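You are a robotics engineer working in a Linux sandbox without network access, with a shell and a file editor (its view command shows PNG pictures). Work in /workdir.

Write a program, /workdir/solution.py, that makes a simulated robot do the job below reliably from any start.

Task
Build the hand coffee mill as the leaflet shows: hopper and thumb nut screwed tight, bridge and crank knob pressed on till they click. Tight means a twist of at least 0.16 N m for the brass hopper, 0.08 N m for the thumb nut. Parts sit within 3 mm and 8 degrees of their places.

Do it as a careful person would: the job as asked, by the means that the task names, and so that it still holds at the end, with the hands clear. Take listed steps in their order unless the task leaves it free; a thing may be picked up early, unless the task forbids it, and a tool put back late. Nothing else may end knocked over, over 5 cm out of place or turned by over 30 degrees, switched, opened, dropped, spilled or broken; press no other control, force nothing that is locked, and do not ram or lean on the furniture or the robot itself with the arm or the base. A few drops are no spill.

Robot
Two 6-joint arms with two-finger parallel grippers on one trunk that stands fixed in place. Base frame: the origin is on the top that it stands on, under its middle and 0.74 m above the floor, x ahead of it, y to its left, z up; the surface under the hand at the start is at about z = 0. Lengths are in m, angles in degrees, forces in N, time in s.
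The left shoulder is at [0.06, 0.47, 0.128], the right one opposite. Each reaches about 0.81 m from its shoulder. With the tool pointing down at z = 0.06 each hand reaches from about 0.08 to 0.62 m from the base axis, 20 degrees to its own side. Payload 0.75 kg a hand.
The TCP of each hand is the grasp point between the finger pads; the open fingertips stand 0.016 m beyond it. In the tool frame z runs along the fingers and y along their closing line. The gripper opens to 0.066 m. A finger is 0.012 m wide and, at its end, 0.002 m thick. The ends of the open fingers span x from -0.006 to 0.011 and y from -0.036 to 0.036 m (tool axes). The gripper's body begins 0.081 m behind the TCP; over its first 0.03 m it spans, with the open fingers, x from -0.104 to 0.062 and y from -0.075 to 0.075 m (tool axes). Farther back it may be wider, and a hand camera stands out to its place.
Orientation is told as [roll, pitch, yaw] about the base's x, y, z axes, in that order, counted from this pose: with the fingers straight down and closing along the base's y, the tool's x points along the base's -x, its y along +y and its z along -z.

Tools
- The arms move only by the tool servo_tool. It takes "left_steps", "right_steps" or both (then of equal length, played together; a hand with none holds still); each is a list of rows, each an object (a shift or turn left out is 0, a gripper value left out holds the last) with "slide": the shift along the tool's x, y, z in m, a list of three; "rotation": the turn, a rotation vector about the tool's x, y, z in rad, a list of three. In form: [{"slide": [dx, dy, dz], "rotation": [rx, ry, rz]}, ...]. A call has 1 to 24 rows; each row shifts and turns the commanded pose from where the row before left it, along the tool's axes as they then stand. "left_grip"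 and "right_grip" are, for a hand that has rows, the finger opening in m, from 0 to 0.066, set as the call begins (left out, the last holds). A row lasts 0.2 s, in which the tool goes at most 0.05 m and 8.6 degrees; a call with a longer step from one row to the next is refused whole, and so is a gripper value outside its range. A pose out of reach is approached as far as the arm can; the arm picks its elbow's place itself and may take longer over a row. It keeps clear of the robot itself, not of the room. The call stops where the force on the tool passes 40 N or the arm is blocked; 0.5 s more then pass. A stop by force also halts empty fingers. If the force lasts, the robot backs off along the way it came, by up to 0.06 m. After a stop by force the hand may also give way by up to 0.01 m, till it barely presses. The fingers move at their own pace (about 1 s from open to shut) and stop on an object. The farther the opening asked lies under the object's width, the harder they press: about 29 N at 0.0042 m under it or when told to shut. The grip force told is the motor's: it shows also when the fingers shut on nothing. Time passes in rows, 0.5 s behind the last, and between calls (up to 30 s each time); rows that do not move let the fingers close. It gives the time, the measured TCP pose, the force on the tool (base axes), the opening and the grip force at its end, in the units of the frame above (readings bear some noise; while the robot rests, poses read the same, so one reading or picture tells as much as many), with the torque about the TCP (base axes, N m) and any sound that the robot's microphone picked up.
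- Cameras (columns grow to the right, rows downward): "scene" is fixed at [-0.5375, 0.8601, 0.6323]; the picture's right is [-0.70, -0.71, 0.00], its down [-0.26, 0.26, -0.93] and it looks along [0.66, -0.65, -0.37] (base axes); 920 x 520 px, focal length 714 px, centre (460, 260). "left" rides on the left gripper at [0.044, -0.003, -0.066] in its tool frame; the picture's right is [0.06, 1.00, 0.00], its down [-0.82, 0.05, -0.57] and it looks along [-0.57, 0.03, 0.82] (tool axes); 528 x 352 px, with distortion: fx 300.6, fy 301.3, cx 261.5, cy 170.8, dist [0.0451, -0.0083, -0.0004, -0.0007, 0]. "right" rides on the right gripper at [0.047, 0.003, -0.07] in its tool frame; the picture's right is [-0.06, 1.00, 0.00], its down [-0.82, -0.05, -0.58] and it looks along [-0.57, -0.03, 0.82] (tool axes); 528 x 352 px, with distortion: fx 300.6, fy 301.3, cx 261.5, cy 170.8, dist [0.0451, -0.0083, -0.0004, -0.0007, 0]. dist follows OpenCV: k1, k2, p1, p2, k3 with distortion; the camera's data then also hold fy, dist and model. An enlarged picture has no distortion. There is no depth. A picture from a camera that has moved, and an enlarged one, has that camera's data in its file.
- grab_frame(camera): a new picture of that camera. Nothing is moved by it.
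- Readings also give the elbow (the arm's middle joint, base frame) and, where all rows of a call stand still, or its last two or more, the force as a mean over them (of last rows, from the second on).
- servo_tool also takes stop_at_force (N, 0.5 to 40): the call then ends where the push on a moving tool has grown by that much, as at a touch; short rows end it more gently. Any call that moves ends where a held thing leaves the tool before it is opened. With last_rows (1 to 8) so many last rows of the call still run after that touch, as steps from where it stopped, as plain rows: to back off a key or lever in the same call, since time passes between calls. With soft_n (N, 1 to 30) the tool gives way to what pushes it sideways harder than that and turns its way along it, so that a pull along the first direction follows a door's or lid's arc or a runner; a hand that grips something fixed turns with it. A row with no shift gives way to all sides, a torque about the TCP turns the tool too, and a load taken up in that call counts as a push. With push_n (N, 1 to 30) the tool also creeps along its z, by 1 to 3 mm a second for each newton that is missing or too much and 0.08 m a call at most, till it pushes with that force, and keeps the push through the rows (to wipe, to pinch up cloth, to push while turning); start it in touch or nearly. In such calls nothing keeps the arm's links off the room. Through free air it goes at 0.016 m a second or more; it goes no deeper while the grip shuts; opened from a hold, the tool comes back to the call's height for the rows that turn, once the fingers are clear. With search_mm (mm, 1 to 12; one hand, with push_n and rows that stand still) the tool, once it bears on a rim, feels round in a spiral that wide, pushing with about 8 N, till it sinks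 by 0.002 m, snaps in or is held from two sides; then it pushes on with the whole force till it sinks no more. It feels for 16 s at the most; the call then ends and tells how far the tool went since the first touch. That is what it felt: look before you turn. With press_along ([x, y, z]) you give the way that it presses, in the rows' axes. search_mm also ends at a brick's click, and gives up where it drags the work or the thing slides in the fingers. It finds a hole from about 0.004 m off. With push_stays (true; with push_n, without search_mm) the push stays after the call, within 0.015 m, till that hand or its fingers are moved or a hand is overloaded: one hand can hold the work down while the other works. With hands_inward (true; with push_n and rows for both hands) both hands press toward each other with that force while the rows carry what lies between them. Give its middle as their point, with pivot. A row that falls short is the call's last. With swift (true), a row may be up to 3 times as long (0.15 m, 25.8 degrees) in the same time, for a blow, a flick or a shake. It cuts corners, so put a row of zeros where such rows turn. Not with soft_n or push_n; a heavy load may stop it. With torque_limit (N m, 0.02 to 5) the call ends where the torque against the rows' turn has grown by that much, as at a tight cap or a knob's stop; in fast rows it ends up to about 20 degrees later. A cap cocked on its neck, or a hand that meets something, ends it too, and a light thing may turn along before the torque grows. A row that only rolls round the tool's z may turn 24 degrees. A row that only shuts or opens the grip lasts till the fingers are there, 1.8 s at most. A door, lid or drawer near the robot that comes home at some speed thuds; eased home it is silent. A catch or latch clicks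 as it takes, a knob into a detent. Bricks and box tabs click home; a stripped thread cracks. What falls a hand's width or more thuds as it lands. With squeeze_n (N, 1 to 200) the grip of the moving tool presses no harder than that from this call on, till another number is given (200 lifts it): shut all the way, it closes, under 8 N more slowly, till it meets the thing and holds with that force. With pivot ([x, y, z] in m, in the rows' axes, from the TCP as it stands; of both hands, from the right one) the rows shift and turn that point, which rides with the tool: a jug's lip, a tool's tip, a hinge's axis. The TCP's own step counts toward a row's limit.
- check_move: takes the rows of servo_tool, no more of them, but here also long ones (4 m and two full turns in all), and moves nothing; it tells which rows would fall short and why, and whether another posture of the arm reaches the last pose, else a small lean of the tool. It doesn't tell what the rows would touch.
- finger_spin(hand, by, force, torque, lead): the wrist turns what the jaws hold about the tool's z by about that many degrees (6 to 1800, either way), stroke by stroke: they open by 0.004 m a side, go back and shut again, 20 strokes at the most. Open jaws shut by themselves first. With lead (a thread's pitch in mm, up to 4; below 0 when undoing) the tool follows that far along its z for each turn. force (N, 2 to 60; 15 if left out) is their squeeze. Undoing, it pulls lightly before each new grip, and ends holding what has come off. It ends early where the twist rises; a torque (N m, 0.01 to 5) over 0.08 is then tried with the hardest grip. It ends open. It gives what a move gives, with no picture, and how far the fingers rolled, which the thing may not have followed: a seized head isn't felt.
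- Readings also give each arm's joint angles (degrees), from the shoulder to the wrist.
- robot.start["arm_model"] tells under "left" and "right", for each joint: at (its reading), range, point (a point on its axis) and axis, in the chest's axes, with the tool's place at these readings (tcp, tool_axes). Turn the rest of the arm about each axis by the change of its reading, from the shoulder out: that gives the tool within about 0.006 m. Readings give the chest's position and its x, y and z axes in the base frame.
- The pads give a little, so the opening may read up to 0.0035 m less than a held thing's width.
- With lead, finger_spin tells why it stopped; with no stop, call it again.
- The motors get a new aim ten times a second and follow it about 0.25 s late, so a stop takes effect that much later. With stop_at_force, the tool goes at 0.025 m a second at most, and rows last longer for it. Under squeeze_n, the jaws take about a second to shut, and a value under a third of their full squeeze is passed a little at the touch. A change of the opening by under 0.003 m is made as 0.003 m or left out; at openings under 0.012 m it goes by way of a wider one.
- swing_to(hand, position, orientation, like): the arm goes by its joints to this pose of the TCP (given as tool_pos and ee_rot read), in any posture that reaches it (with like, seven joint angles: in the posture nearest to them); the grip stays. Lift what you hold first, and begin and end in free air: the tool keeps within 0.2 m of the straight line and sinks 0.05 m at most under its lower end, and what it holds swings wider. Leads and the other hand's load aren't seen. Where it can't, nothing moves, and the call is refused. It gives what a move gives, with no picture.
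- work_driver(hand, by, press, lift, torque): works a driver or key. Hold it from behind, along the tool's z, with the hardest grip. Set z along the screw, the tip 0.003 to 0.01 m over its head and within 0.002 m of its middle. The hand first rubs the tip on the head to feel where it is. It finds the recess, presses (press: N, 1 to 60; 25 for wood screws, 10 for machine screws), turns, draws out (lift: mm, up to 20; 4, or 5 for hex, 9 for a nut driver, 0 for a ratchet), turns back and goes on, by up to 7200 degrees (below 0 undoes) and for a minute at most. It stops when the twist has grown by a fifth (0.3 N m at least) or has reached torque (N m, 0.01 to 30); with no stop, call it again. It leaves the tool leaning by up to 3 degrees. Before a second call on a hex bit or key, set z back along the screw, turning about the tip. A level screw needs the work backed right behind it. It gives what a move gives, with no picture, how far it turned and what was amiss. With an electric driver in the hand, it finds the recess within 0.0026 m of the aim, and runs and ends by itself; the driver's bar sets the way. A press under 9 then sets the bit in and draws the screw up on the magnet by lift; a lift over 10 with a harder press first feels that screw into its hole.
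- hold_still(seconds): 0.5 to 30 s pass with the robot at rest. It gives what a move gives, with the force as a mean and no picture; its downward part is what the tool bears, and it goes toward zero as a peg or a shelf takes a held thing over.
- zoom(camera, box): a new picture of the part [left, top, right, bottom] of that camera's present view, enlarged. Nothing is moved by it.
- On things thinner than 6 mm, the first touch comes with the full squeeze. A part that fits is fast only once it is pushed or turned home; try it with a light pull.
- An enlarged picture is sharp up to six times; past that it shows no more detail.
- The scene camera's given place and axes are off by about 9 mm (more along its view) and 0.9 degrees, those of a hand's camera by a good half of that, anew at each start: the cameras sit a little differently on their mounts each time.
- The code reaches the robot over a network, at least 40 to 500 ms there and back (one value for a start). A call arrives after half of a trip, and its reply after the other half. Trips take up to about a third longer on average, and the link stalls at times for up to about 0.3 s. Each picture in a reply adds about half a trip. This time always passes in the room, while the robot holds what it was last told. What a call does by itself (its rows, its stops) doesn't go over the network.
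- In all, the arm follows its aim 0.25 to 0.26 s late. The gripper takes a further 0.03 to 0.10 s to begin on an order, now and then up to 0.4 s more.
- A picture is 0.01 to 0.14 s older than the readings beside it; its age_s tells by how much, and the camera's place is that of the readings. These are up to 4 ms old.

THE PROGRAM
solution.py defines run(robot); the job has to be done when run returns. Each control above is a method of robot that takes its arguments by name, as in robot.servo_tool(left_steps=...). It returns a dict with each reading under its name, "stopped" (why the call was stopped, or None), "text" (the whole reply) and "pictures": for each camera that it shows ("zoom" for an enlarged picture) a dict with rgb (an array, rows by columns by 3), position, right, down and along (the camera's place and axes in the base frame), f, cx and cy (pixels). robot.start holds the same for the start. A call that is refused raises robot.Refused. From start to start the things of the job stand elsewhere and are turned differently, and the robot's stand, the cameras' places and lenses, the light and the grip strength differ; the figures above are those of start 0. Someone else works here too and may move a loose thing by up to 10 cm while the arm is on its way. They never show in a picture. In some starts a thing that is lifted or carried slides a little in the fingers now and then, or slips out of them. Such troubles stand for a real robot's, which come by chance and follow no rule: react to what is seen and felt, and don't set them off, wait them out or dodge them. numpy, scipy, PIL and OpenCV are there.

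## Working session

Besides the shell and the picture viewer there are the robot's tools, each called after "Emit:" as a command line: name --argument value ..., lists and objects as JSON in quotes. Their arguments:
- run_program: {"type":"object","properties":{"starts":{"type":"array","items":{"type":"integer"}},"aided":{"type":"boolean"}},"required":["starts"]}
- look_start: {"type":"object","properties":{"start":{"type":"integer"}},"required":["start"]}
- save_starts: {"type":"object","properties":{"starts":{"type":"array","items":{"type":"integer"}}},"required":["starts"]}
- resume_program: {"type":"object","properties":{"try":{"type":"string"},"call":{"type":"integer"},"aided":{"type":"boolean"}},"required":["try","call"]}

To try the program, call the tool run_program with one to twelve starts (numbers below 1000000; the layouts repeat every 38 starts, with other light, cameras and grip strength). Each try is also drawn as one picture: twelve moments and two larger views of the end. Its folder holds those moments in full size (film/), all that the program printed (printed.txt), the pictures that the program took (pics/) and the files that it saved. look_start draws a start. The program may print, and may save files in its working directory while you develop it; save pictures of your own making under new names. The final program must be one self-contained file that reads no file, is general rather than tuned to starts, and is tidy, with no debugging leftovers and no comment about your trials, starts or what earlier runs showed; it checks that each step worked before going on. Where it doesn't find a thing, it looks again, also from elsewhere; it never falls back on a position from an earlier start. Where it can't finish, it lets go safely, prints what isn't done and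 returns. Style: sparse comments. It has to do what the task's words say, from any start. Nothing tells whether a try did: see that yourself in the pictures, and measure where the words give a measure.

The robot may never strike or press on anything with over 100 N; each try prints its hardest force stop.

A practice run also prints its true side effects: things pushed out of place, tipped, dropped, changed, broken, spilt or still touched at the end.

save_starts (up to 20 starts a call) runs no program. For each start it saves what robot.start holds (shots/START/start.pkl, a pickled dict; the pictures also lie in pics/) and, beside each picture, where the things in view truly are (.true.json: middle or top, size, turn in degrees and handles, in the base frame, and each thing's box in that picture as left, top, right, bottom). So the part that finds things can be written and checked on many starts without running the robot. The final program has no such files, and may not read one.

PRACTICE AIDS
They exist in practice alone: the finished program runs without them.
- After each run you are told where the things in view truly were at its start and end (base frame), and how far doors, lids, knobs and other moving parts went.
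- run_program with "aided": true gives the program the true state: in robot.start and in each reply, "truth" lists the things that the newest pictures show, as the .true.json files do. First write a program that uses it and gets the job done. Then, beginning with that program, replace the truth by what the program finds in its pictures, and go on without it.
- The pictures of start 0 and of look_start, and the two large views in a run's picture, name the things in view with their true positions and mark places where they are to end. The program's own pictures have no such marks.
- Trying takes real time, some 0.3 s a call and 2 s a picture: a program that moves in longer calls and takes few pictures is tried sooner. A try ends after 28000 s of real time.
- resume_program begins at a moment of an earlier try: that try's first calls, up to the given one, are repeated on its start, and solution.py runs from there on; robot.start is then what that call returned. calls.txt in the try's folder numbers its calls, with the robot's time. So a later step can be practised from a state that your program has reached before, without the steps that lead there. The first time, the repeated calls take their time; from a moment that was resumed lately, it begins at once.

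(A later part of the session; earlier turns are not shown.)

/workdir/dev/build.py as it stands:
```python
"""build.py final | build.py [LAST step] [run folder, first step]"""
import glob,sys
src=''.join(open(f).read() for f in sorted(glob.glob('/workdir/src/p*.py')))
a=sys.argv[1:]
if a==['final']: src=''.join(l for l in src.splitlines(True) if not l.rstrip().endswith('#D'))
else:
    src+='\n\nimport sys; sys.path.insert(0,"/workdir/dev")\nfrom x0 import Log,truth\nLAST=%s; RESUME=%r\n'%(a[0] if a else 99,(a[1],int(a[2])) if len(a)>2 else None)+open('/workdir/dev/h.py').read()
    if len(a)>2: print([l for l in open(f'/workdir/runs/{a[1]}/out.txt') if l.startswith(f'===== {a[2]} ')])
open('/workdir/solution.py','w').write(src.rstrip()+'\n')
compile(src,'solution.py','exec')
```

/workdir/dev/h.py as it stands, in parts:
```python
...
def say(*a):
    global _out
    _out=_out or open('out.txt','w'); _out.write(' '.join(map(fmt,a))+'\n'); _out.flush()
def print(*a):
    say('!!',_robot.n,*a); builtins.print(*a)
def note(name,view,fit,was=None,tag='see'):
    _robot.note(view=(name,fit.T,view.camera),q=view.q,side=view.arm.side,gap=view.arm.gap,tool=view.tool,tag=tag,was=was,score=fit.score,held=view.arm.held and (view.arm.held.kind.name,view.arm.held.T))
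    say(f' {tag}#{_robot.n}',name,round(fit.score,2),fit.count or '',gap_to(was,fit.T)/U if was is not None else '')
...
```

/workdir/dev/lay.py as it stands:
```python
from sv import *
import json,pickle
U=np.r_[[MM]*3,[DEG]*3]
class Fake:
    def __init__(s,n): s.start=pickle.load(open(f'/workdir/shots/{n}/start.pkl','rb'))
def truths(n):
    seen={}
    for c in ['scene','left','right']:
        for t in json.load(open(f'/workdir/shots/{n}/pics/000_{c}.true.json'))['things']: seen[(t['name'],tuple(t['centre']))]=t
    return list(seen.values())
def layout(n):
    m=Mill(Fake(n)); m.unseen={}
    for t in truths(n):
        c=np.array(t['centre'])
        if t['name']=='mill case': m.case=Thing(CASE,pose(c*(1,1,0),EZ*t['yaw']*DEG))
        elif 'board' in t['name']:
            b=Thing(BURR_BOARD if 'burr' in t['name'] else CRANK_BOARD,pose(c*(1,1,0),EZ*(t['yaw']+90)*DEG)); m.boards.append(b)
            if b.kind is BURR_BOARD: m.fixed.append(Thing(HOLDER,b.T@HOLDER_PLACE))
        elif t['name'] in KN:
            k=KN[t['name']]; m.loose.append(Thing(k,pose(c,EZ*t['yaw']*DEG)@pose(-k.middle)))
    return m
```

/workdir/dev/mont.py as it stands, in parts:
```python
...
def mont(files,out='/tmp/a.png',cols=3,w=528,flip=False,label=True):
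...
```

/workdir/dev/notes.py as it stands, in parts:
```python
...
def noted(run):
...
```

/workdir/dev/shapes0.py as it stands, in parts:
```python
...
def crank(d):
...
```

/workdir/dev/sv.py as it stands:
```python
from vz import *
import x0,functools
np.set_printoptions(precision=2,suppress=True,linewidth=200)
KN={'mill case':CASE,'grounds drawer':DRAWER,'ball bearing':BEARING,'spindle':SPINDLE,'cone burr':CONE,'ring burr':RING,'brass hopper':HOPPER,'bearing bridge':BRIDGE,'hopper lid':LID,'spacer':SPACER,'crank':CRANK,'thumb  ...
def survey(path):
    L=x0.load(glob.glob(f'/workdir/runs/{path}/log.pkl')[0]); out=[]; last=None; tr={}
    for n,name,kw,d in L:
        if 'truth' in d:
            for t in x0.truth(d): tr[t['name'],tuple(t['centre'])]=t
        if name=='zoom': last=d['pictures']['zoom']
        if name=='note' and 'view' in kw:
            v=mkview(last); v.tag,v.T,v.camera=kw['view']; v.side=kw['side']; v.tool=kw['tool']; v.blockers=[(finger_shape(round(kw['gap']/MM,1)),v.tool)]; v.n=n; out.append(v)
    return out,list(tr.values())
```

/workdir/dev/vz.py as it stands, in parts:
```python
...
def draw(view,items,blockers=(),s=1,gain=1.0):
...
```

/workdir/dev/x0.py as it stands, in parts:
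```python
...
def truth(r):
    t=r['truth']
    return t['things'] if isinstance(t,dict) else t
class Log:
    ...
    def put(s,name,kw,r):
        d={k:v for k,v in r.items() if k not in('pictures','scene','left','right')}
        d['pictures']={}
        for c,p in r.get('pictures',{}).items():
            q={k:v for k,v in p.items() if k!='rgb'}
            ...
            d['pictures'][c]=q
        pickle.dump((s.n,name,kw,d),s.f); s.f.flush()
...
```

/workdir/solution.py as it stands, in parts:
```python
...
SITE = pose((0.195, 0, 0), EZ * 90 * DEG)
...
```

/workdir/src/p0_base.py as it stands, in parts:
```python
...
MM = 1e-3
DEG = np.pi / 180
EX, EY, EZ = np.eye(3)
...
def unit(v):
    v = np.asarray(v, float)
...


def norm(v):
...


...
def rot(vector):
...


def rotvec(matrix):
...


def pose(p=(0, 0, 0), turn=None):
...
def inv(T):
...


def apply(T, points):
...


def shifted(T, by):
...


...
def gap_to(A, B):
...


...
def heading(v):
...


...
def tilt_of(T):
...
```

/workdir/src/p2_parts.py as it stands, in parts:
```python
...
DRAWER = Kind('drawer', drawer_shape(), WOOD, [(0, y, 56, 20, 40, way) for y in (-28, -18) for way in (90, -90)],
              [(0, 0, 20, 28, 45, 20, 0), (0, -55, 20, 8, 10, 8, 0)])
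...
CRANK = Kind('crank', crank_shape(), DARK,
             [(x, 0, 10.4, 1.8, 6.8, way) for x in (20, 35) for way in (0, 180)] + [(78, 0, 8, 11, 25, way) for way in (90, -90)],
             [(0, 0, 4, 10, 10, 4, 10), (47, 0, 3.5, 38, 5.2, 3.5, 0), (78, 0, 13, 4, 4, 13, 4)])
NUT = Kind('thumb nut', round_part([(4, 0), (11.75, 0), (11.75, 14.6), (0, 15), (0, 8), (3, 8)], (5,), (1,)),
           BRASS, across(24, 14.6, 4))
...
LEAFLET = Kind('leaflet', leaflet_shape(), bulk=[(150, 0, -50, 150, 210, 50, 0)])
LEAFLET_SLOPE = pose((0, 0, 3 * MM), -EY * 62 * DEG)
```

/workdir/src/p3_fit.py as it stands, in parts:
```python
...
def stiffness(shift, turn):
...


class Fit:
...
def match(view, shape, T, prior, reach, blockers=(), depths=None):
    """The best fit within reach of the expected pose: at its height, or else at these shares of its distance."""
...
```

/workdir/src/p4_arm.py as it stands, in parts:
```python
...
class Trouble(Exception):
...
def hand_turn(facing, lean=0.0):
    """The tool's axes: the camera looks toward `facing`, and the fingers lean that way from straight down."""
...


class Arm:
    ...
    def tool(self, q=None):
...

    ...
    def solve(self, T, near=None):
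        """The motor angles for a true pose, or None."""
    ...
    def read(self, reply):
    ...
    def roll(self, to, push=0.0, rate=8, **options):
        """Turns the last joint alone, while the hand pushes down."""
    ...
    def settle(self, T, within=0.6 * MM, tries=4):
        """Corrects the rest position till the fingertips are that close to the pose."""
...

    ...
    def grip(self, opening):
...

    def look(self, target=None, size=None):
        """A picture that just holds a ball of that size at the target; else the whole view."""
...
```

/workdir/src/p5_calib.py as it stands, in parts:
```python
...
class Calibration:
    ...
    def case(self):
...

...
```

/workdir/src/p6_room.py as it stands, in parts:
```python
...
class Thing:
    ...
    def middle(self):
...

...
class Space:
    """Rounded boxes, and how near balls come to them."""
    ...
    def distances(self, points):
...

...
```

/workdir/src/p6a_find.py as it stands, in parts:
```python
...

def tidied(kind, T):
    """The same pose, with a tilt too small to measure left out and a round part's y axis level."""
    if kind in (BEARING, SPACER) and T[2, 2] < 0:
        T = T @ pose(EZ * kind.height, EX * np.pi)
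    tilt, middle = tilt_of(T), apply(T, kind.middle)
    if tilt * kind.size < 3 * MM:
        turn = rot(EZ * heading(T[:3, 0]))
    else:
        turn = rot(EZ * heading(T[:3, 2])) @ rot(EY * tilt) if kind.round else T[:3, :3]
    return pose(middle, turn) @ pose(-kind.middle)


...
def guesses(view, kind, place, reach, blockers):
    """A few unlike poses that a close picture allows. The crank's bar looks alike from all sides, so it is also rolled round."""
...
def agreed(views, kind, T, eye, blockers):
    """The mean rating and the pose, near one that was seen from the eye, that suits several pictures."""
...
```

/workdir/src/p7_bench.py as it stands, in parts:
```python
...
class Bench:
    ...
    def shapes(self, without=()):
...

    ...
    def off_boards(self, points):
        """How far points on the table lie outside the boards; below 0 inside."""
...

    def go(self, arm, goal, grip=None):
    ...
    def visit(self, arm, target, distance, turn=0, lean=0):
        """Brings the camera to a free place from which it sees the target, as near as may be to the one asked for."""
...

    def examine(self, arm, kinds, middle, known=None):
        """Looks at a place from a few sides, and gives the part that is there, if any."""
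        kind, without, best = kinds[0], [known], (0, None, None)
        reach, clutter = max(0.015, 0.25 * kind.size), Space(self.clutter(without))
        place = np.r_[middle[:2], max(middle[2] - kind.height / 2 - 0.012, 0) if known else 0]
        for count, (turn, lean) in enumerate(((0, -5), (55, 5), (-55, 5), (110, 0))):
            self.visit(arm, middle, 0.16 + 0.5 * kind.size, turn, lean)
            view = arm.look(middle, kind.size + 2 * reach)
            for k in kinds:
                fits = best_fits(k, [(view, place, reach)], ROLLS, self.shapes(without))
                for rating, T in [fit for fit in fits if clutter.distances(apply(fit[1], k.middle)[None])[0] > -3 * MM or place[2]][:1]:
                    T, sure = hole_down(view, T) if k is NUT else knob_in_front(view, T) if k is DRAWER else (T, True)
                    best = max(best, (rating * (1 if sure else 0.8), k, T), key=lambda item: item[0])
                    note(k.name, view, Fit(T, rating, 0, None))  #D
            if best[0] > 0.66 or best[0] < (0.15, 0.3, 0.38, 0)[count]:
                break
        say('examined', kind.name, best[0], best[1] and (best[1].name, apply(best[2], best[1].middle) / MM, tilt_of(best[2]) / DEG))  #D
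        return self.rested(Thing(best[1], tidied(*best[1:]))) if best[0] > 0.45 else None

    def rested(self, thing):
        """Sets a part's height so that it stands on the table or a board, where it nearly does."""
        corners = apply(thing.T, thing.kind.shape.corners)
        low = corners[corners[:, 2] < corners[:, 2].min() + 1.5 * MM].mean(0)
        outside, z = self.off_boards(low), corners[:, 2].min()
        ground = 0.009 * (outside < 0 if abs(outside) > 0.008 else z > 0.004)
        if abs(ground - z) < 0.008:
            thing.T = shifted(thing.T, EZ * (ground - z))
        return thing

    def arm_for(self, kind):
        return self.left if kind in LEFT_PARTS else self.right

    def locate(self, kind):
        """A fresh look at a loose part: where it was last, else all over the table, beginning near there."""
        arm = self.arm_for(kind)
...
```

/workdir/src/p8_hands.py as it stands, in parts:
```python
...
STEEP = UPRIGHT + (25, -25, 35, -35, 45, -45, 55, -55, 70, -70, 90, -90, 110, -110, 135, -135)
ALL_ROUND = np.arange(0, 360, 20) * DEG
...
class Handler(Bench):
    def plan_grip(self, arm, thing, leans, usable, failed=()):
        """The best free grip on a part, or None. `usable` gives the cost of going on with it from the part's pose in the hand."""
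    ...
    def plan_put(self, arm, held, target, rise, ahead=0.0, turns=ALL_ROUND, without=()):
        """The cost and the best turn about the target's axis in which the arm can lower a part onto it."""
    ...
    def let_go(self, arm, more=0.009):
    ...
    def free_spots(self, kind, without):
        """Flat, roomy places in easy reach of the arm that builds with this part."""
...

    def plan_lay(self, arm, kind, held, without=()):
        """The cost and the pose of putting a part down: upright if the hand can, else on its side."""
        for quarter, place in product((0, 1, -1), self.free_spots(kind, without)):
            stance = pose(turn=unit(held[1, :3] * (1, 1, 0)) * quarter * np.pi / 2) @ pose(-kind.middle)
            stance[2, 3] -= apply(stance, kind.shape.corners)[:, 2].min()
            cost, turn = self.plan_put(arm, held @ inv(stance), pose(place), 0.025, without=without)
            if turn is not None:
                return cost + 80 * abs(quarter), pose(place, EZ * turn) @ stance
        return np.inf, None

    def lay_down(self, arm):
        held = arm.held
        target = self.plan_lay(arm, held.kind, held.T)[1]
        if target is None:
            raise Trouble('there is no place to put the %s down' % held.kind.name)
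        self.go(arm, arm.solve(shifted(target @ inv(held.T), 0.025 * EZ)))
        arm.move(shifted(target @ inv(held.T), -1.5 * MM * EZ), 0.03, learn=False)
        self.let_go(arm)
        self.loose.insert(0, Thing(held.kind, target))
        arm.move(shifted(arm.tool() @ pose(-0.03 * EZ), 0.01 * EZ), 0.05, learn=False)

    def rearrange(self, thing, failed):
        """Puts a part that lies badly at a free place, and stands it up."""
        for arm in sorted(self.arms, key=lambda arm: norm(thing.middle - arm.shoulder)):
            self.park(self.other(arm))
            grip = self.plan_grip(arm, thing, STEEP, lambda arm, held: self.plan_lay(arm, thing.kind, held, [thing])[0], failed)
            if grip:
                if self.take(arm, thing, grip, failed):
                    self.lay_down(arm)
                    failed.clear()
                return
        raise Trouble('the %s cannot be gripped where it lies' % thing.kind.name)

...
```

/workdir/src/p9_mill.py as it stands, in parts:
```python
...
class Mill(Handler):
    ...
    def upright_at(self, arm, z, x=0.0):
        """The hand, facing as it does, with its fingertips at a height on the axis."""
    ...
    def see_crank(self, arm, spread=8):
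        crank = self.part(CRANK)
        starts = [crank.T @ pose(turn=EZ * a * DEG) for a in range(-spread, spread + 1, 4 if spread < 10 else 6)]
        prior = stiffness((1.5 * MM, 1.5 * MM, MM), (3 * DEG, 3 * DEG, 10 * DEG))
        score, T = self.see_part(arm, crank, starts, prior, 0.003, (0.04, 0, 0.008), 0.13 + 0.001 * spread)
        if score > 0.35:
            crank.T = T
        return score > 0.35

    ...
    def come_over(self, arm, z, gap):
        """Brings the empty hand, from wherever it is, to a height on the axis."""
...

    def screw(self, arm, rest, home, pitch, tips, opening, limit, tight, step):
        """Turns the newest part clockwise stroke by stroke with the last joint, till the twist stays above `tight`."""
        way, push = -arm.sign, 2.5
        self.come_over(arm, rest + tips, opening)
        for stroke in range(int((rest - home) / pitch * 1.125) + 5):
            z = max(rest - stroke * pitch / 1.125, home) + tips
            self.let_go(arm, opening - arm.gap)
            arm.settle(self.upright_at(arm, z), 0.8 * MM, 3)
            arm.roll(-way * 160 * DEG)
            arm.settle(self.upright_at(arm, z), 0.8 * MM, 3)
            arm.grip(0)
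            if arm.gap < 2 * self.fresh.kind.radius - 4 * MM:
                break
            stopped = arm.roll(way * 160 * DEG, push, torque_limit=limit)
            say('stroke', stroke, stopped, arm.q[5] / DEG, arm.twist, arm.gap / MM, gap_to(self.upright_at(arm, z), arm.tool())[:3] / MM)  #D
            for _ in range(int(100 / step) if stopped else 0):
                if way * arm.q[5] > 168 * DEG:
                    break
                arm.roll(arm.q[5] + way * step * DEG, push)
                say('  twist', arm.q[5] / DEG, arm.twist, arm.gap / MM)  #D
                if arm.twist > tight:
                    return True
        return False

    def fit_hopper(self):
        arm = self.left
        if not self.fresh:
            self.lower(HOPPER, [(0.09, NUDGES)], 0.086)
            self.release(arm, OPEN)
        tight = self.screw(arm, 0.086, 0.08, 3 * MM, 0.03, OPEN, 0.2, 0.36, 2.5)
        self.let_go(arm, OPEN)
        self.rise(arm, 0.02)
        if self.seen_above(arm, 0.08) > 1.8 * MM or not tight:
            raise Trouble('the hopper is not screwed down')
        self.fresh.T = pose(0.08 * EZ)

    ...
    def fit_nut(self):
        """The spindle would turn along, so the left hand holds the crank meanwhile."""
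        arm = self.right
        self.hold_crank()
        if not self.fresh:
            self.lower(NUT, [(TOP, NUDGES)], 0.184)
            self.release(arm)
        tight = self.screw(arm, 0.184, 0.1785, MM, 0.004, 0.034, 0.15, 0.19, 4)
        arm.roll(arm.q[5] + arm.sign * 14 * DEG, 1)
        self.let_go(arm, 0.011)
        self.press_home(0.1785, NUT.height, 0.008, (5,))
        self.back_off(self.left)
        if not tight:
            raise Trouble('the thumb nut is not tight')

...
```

```bash
cd /workdir; python3 - <<'E'
p='src/p7_bench.py'; s=open(p).read()
old=s[s.index("    def examine("):s.index("    def rested(")]
new='''    def examine(self, arm, kinds, middle, known=None):
        """Looks at a place, from more sides unless a part plainly stands there, and gives the part, if any."""
        size, blockers, clutter = kinds[0].size, self.shapes([known]), Space(self.clutter([known]))
        reach, views, guessed = max(0.015, 0.25 * size), [], []
        place = np.r_[middle[:2], max(middle[2] - kinds[0].height / 2 - 0.012, 0) if known else 0]

        def weighed(rating, kind, T, eye):
            if len(views) > 1:
                rating, T = agreed(views, kind, T, eye, blockers)
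            corners = apply(T, kind.shape.corners)
            sunk = max(0.009 * (self.off_boards(corners) < -3 * MM) - corners[:, 2])
            free = place[2] > 0 or clutter.distances(apply(T, kind.middle)[None])[0] > -3 * MM
            return rating * free * np.interp(sunk, (0.005, 0.012), (1, 0.4)), kind, T

        for turn, lean, least in ((0, -5, 0.15), (55, 5, 0.3), (-55, 5, 0.38), (110, 0, 0.45)):
            self.visit(arm, middle, 0.16 + 0.5 * size, turn, lean)
            views.append(arm.look(middle, size + 2 * reach))
            guessed += [(rating, kind, T, views[-1].eye) for kind in kinds for rating, T in guesses(views[-1], kind, place, reach, blockers)]
            guessed = sorted(guessed, key=lambda guess: -guess[0])[:20]
            ranked = [weighed(*guess) for guess in guessed if guess[0] > 0.6 * guessed[0][0]]
            rating, kind, T = max(ranked, key=lambda item: item[0], default=(0, None, None))
            if rating < least:
                say('examined', kinds[0].name, rating)  #D
                return None
            note(kind.name, views[-1], Fit(T, rating, 0, None))  #D
            rival = max([other for other, _, there in ranked if abs(there[:3, 2] @ T[:3, 2]) < 0.94], default=0)
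            T, sure = right_way_round(views, kind, T)
            plain = kind is not CRANK and tilt_of(tidied(kind, T)) < 3 * DEG
            if sure and rating > max(0.62, rival + 0.06) and (plain or len(views) > 1):
                break
        say('examined', kinds[0].name, rating, rival, len(views), kind.name, apply(T, kind.middle) / MM, tilt_of(T) / DEG)  #D
        return self.rested(Thing(kind, tidied(kind, T)))

'''
s=s.replace(old,new)
open(p,'w').write(s)
p='src/p6a_find.py'; s=open(p).read()
s=s.replace('''def tidied(''','''def right_way_round(views, kind, T):
    """Settles which end is which, where the outline does not tell; also whether that could be done."""
    test = {NUT: hole_down, DRAWER: knob_in_front}.get(kind)
    for view in views if test else ():
        T, sure = test(view, T)
        if sure:
            return T, True
    return T, not test


def tidied(''')
open(p,'w').write(s)
p='src/p9_mill.py'; s=open(p).read()
old=s[s.index("        starts = [crank.T @ pose(turn=EZ * a"):s.index("        prior = stiffness((1.5 * MM, 1.5 * MM, MM)")]
new='''        yaws = heading(crank.T[:3, 0]) + np.arange(-spread, spread + 1, 4 if spread < 10 else 6) * DEG
        starts = [pose(crank.T[:3, 3], EZ * yaw) @ pose(turn=EY * droop * DEG) for yaw in yaws for droop in (1, 7)]
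'''
s=s.replace(old,new)
open(p,'w').write(s)
E
cd dev; grep -n "built#.*crank" ../runs/041_start14/out.txt; cat > t9.py <<'E'
from notes import *
ims=[]
for n,k,T,v in noted('041_start14'):
    if k=='crank' and v.kw['tag']=='built':
        was=v.kw['was']; prior=stiffness((1.5*MM,1.5*MM,MM),(3*DEG,3*DEG,10*DEG))
        fits=[match(v,CRANK.shape,pose(was[:3,3],EZ*(heading(was[:3,0])+a*DEG))@pose(turn=EY*d*DEG),prior,0.003) for a in range(-12,13,6) for d in (1,7)]
        f=max(fits,key=lambda fit: fit.score*min(fit.count,40)); print(n,f.score,rotvec(f.T)/DEG,tilt_of(f.T)/DEG,f.T[:3,3]/MM,np.array([x.score for x in fits]))
        ims.append(draw(v,[(CRANK.shape,f.T)],s=0.8,gain=1.6))
mont(ims,cols=3,w=422)
E
python3 t9.py
```

```text
421: built#670 crank 0.58 156 [0.4 -0.1 0.6 -0.8 1.3 5.1]
472: built#835 crank 0.64 66 [1.6 -0.7 -0.1 -0.5 -0.1 -0.2]
475: built#840 crank 0.84 33 [-1.2 2.3 -0.0 1.0 0.3 -0.9]
480: built#857 crank 0.87 59 [-1.0 0.1 0.4 -0.7 -2.3 1.4]
481: built#860 crank knob 0.88 77 [2.1 -0.8 -0.7 -1.5 1.1 -0.0]
670 0.7328143505910418 [-4.02  7.37 87.89] 7.59027862183047 [199.8   -0.14 170.03] [0.29 0.29 0.32 0.34 0.48 0.73 0.54 0.44 0.35 0.42]
835 0.6429564671692317 [-0.2   1.63 83.92] 1.4971404584252808 [203.54  -2.42 169.84] [0.24 0.24 0.38 0.38 0.64 0.58 0.27 0.34 0.25 0.31]
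840 0.7939663477250064 [ 2.91 -0.83 84.36] 2.7585263430777096 [204.18   1.27 170.31] [0.38 0.36 0.47 0.6  0.79 0.71 0.63 0.59 0.74 0.58]
857 0.3831208529068169 [-1.43  0.13 83.96] 1.3106170362891616 [200.11   0.18 170.1 ] [0.21 0.24 0.27 0.31 0.38 0.35 0.24 0.27 0.24 0.29]
```

```bash
cd /workdir/dev; cat > t10.py <<'E'
from lay import *
import time,sys
def prep(n):
    m=layout(n); m.case.T=SITE.copy(); m.fixed.append(Thing(LEAFLET,pose((0.52,-0.28,0))@LEAFLET_SLOPE))
    for arm in m.arms:
        arm.q=arm.solve(pose((0.33,0.39*arm.sign,0.26),hand_turn(-0.3*arm.sign))); arm.parked=True
    return m
if __name__=='__main__':
  for n in range(38):
    for t in truths(n):
        if t['tilt']>60:
            m=prep(n); k=KN[t['name']]; c=np.array(t['centre']); th=min((x for x in m.loose if x.kind is k),key=lambda x:norm(x.middle-c)); arm=m.arm_for(k); out=[]; t0=time.time()
            for yaw in range(0,360,45):
                R=rot(EZ*yaw*DEG)@(rot(EY*3.5*DEG)@rot(EX*90*DEG) if k is CRANK else rot(EY*90*DEG)); th.T=pose(c,R)@pose(-k.middle); m.rested(th)
                if k is CRANK: th.T[2,3]=0.0102
                g=m.plan_grip(arm,th,STEEP,lambda arm,held:m.plan_lay(arm,k,held,[th])[0])
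                if g is None: out.append('--'); continue
                T=m.plan_lay(arm,k,inv(g.T),[th])[1]
                out.append(f"{g.cost:.0f}/p{np.arccos(-(th.T@g.T)[2,2])/DEG:.0f}/l{np.arccos(-(T@g.T)[2,2])/DEG:.0f}/t{tilt_of(T)/DEG:.0f}")
            print(n,k.name,c,t['yaw'],' '.join(out),round(time.time()-t0))
E
python3 t10.py
```

```text
0 thumb nut [ 0.46 -0.15  0.01] 2.0 136/p15/l0/t90 135/p15/l0/t90 58/p38/l55/t0 49/p56/l35/t0 51/p56/l35/t0 134/p25/l20/t90 43/p55/l35/t0 137/p15/l0/t90 5
5 crank knob [ 0.47 -0.45  0.01] -6.0 135/p0/l0/t90 136/p0/l0/t90 44/p55/l35/t0 56/p47/l45/t0 58/p47/l45/t0 57/p47/l45/t0 137/p20/l20/t90 136/p20/l20/t90 7
6 thumb nut [ 0.52 -0.25  0.01] 89.0 147/p20/l20/t90 -- -- -- 56/p45/l45/t0 -- -- -- 5
9 crank knob [ 0.41 -0.14  0.01] -172.0 135/p0/l0/t90 134/p20/l20/t90 57/p47/l45/t0 43/p56/l35/t0 44/p56/l35/t0 62/p47/l45/t0 54/p47/l45/t0 53/p45/l45/t0 5
20 crank [ 0.39 -0.16  0.01] -1.0 144/p4/l0/t90 144/p4/l0/t90 145/p4/l0/t90 144/p4/l0/t90 75/p35/l55/t0 -- -- -- 3
27 spacer [ 0.21 -0.43  0.01] -47.0 144/p25/l20/t90 58/p35/l55/t0 71/p38/l55/t0 154/p25/l20/t90 149/p25/l20/t90 140/p15/l0/t90 139/p15/l0/t90 149/p25/l20/t90 6
32 crank knob [ 0.38 -0.14  0.01] -2.0 65/p45/l45/t0 132/p20/l20/t90 52/p47/l45/t0 41/p56/l35/t0 58/p55/l35/t0 58/p47/l45/t0 52/p47/l45/t0 41/p56/l35/t0 5
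33 bearing [0.26 0.13 0.01] 179.0 48/p56/l35/t0 59/p47/l45/t0 66/p47/l45/t0 55/p56/l35/t0 136/p15/l0/t90 136/p15/l0/t90 135/p15/l0/t90 136/p15/l0/t90 6
34 thumb nut [ 0.4  -0.44  0.01] 13.0 133/p25/l20/t90 60/p47/l45/t0 43/p55/l35/t0 62/p38/l55/t0 68/p38/l55/t0 62/p35/l55/t0 136/p0/l0/t90 53/p47/l45/t0 8
```

```bash
cd /workdir; python3 - <<'E'
p='src/p8_hands.py'; s=open(p).read()
old=s[s.index("    def plan_lay("):s.index("        self.go(arm, arm.solve(shifted(target @ inv(held.T), 0.025 * EZ)))")]
new='''    def plan_lay(self, arm, kind, held, without=(), quarters=(0, 1, -1), turn_sets=(ALL_ROUND,)):
        """Yields costs and poses of putting a part down, upright or a quarter turn from that."""
        for quarter, place, turns in product(quarters, self.free_spots(kind, without), turn_sets):
            stance = pose(turn=unit(held[1, :3] * (1, 1, 0)) * quarter * np.pi / 2) @ pose(-kind.middle)
            heights = apply(stance, kind.shape.corners)[:, 2]
            stance[2, 3] -= heights.min()
            if np.ptp(heights) < 0.07:
                cost, turn = self.plan_put(arm, held @ inv(stance), pose(place), 0.025, turns=turns, without=without)
                if turn is not None:
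                    yield cost + 80 * abs(quarter), pose(place, EZ * turn) @ stance

    def plan_move(self, arm, thing, quarters, failed=()):
        def usable(arm, held):
            return next(self.plan_lay(arm, thing.kind, held, [thing], quarters), [np.inf])[0]
        return self.plan_grip(arm, thing, STEEP, usable, failed)

    def place_for(self, arm, held):
        """Where to stand a held part; failing that, where to lay it so that a new grip can stand it up."""
        for _, T in self.plan_lay(arm, held.kind, held.T, quarters=[0]):
            return T
        sideways = [T for _, T in self.plan_lay(arm, held.kind, held.T, (), (1, -1), ALL_ROUND[::2, None])]
        if not sideways:
            raise Trouble('there is no place to put the %s down' % held.kind.name)
        grips = [(self.plan_move(arm, Thing(held.kind, T), [0]), T) for T in sideways[:27]]
        return min(grips, key=lambda item: item[0].cost if item[0] else np.inf)[1]

    def lay_down(self, arm):
        held = arm.held
        target = self.place_for(arm, held)
'''
s=s.replace(old,new)
s=s.replace("grip = self.plan_grip(arm, thing, STEEP, lambda arm, held: self.plan_lay(arm, thing.kind, held, [thing])[0], failed)","grip = self.plan_move(arm, thing, (0, 1, -1), failed)")
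open(p,'w').write(s)
E
cd dev; python3 - <<'E'
s=open('t10.py').read()
old=s[s.index("                g=m.plan_grip"):s.index("            print(n,k.name")]
new='''                o=''; T0=th.T
                for rep in range(3):
                    g=m.plan_move(arm,th,(0,1,-1))
                    if g is None: o+='--'; break
                    m.loose.remove(th); T=m.place_for(arm,Thing(k,inv(g.T))); m.loose.append(th)
                    o+=f"[{g.cost:.0f} p{np.arccos(-(th.T@g.T)[2,2])/DEG:.0f} l{np.arccos(-(T@g.T)[2,2])/DEG:.0f} t{tilt_of(T)/DEG:.0f}]"
                    if tilt_of(T)<0.1: break
                    th.T=T
                out.append(o)
'''
s=s.replace(old,new).replace("range(0,360,45)","range(0,360,90)")
open('t10.py','w').write(s)
E
python3 t10.py; du -sh /workdir/runs; df -h /workdir | tail -1; du -sh /workdir/runs/041_start14/*
```

```text
0 thumb nut [ 0.46 -0.15  0.01] 2.0 [136 p15 l0 t90][41 p55 l35 t0] [58 p38 l55 t0] [51 p56 l35 t0] [43 p55 l35 t0] 11
5 crank knob [ 0.47 -0.45  0.01] -6.0 [135 p0 l0 t90][43 p56 l35 t0] [44 p55 l35 t0] [58 p47 l45 t0] [137 p20 l20 t90][43 p56 l35 t0] 24
6 thumb nut [ 0.52 -0.25  0.01] 89.0 [147 p20 l20 t90][44 p55 l35 t0] -- [56 p45 l45 t0] -- 13
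9 crank knob [ 0.41 -0.14  0.01] -172.0 [135 p0 l0 t90][43 p56 l35 t0] [57 p47 l45 t0] [44 p56 l35 t0] [54 p47 l45 t0] 12
20 crank [ 0.39 -0.16  0.01] -1.0 [144 p4 l0 t90][50 p55 l35 t0] [145 p4 l0 t90][50 p55 l35 t0] [75 p35 l55 t0] -- 13
27 spacer [ 0.21 -0.43  0.01] -47.0 [144 p25 l20 t90][44 p55 l35 t0] [71 p38 l55 t0] [149 p25 l20 t90][44 p55 l35 t0] [139 p15 l0 t90][44 p55 l35 t0] 51
32 crank knob [ 0.38 -0.14  0.01] -2.0 [65 p45 l45 t0] [52 p47 l45 t0] [58 p55 l35 t0] [52 p47 l45 t0] 4
33 bearing [0.26 0.13 0.01] 179.0 [48 p56 l35 t0] [66 p47 l45 t0] [136 p15 l0 t90][40 p55 l35 t0] [135 p15 l0 t90][41 p55 l35 t0] 25
34 thumb nut [ 0.4  -0.44  0.01] 13.0 [133 p25 l20 t90][42 p55 l35 t0] [43 p55 l35 t0] [68 p38 l55 t0] [136 p0 l0 t90][42 p55 l35 t0] 23
1.4G	/workdir/runs
/dev/vda        252G  3.0G   79G   4% /
20K	/workdir/runs/041_start14/calls.txt
8.0K	/workdir/runs/041_start14/ck_0.pkl
16K	/workdir/runs/041_start14/ck_1.pkl
24K	/workdir/runs/041_start14/ck_10.pkl
24K	/workdir/runs/041_start14/ck_11.pkl
24K	/workdir/runs/041_start14/ck_12.pkl
24K	/workdir/runs/041_start14/ck_13.pkl
24K	/workdir/runs/041_start14/ck_14.pkl
24K	/workdir/runs/041_start14/ck_15.pkl
24K	/workdir/runs/041_start14/ck_16.pkl
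20K	/workdir/runs/041_start14/ck_2.pkl
24K	/workdir/runs/041_start14/ck_3.pkl
24K	/workdir/runs/041_start14/ck_4.pkl
24K	/workdir/runs/041_start14/ck_5.pkl
24K	/workdir/runs/041_start14/ck_6.pkl
24K	/workdir/runs/041_start14/ck_7.pkl
24K	/workdir/runs/041_start14/ck_8.pkl
24K	/workdir/runs/041_start14/ck_9.pkl
2.6M	/workdir/runs/041_start14/film
1.2M	/workdir/runs/041_start14/film.png
14M	/workdir/runs/041_start14/log.pkl
24K	/workdir/runs/041_start14/out.txt
47M	/workdir/runs/041_start14/pics
4.0K	/workdir/runs/041_start14/printed.txt
108K	/workdir/runs/041_start14/solution.py
```

```bash
cd /workdir; sed -i 's/sideways\[:27\]/sideways[:18]/' src/p8_hands.py; awk '/===== 14/,/===== 15/' runs/041_start14/out.txt | cut -c1-130 | tail -36;  for s in 14 2; do awk '/===== 8/,/===== 9/' runs/041_start$s/out.txt | cut -c1-130 | grep -E "stroke|twist"; done; grep -n "class Log" -A32 dev/x0.py
```

```text
gap 22.8
 held#689 thumb nut 0.78 56 [0.02 0.01 0.53 -0.49 0.01 0.01]
 see#691 mill 0.56 157 [1.5 -1.0 0.5 -0.0 -0.1 0.1]
 held#692 thumb nut 0.66 55 [0.1 -0.0 -0.4 -3.1 0.3 0.1]
 built#693 spindle 0.71 32 [0.39 0.86 0.08 -0.01 -0.33 -0.00]
over 0.189 [0.1 -0.0 1.6 -0.0 0.2 0.1]
gate 0.189 0 -4.6
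down 0.183 0.95
stroke 0 False 159.7 0.109 22.7 [-1.6 -1.3 0.1]
stroke 1 False 159.1 0.116 22.8 [-1.3 -2.0 1.1]
stroke 2 False 159.6 0.106 23.1 [-1.2 -1.8 0.1]
stroke 3 False 159.3 0.133 22.5 [-1.4 0.1 -0.2]
stroke 4 False 159.6 0.107 22.7 [-1.3 -0.7 -0.9]
stroke 5 False 159.8 0.143 22.5 [-1.5 -0.7 -1.0]
stroke 6 False 160.1 0.247 22.5 [-1.8 0.7 0.8]
stroke 7 True -132.1 -0.100 22.0 [2.8 1.9 -0.3]
  twist -128.4 0.074 21.8
  twist -124.9 0.146 21.8
  twist -121.4 0.153 21.8
  twist -118.0 0.116 21.8
  twist -114.3 0.110 21.8
  twist -110.9 0.143 21.8
  twist -107.4 0.145 21.8
  twist -103.9 0.072 21.8
  twist -100.2 0.084 21.8
  twist -96.7 0.106 21.8
  twist -93.3 0.126 21.8
  twist -89.9 0.128 21.8
  twist -86.6 0.161 21.8
  twist -83.3 0.204 21.8
push 5 4.4 10.9 
push 5 -0.62 17.9 
push 5 -0.66 12.5 
pressed thumb nut -0.66
TRUE case [203.0 -2.0] y84 t0 z0..90 | drawer [17.0 -2.0] y84 t0 z14..54 | spindle [0.00 0.00] y85 t0 z59..188 | burr [0.00 0.00] 
===== 15 the crank knob call 818 t 2288
stroke 0 False -159.7 0.127 58.7 [-0.0 -0.0 -2.8]
stroke 1 False -159.8 0.103 58.8 [0.6 -1.0 -2.9]
stroke 2 True 76.9 -0.43 59.5 [1.5 -0.4 0.9]
  twist 75.7 0.44 59.5
stroke 0 False -159.8 0.125 59.2 [0.6 -0.9 -1.8]
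stroke 1 False -159.5 0.150 59.7 [-0.2 0.4 -2.5]
stroke 2 True 90.4 -0.37 59.6 [-0.60 -0.01 0.34]
  twist 89.3 0.36 59.6
20:class Log:
21-    def __init__(s,robot):
22-        s.r=robot; s.start=robot.start; s.Refused=robot.Refused; s.f=open('log.pkl','wb'); s.n=0
23-        s.put('start',{},robot.start)
24-    def put(s,name,kw,r):
25-        d={k:v for k,v in r.items() if k not in('pictures','scene','left','right')}
26-        d['pictures']={}
27-        for c,p in r.get('pictures',{}).items():
28-            q={k:v for k,v in p.items() if k!='rgb'}
29-            q['jpg']=cv2.imencode('.jpg',p['rgb'][:,:,::-1],[1,96,cv2.IMWRITE_JPEG_SAMPLING_FACTOR,cv2.IMWRITE_JPEG_SAMPLING_FACTOR_444])[1].tobytes()
30-            d['pictures'][c]=q
31-        pickle.dump((s.n,name,kw,d),s.f); s.f.flush()
32-    def note(s,**kw): s.put('note',kw,{})
33-    def __getattr__(s,name):
34-        fn=getattr(s.r,name)
35-        def call(**kw):
36-            s.n+=1
37-            r=fn(**kw); s.put(name,kw,r); return r
38-        return call
39-def load(run):
40-    import glob
41-    f=open(glob.glob(f'/workdir/runs/{run:03d}_*/log.pkl')[0] if isinstance(run,int) else run,'rb'); out=[]
42-    while True:
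43-        try: out.append(pickle.load(f))
44-        except EOFError: return out
45-def rgb(p): return cv2.imdecode(np.frombuffer(p['jpg'],np.uint8),1)[:,:,::-1]
46-class Kin:
47-    def __init__(s,start,hand):
48-        m=start['arm_model'][hand]; k=[0,1,3,4,5,6]
49-        s.q0=np.radians(np.array(m['at'])[k]); s.pt=np.array(m['point'])[k]+[0,0,0.128]; s.ax=np.array([unit(m['axis'][i]) for i in k])
50-        s.p=np.array(m['tcp'])+[0,0,0.128]; R=np.array(m['tool_axes']).T; u,_,v=np.linalg.svd(R); s.R=u@v
51-    def fk(s,q,jac=False):
52-        R=np.eye(3); t=np.zeros(3); A=[];P=[]
```

```bash
cd /workdir; python3 - <<'E'
p='src/p9_mill.py'; s=open(p).read()
old=s[s.index("    def screw("):s.index("    def fit_hopper(")]
new='''    def screw(self, arm, rest, home, pitch, tips, opening, limit, tight, step):
        """Turns the newest part clockwise stroke by stroke with the last joint, till the twist beyond its friction passes `tight`."""
        way, push, idle = -arm.sign, 2.5, []
        self.come_over(arm, rest + tips, opening)
        for stroke in range(int((rest - home) / pitch * 1.125) + 5):
            z = max(rest - stroke * pitch / 1.125, home) + tips
            self.let_go(arm, opening - arm.gap)
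            arm.settle(self.upright_at(arm, z), 0.8 * MM, 3)
            arm.roll(-way * 160 * DEG)
            idle.append(abs(arm.twist))
            arm.settle(self.upright_at(arm, z), 0.8 * MM, 3)
            arm.grip(0)
            if arm.gap < 2 * self.fresh.kind.radius - 4 * MM:
                break
            enough = tight + np.clip(np.median(idle), 0.04, 0.14)
            stopped = arm.roll(way * 160 * DEG, push, torque_limit=limit)
            say('stroke', stroke, stopped, arm.q[5] / DEG, arm.twist, 'idle', idle[-1], arm.gap / MM, gap_to(self.upright_at(arm, z), arm.tool())[:3] / MM)  #D
            for _ in range(int(100 / step) if stopped else 0):
                if way * arm.q[5] > 168 * DEG or arm.twist > enough:
                    break
                arm.roll(arm.q[5] + way * step * DEG, push)
                say('  twist', arm.q[5] / DEG, arm.twist, arm.gap / MM)  #D
            if arm.twist > enough:
                return True
        return False

'''
s=s.replace(old,new)
s=s.replace("OPEN, 0.2, 0.36, 2.5)","OPEN, 0.2, 0.28, 2.5)").replace("0.034, 0.15, 0.19, 4)","0.034, 0.15, 0.13, 4)")
open(p,'w').write(s)
p='dev/x0.py'; s=open(p).read()
s=s.replace("r=fn(**kw); s.put(name,kw,r); return r","t0=__import__('time').time(); r=fn(**kw); s.put(name,kw,{**r,'wall':__import__('time').time()-t0}); return r")
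open(p,'w').write(s)
E
python3 dev/build.py 99
```

```text
(no output)
```

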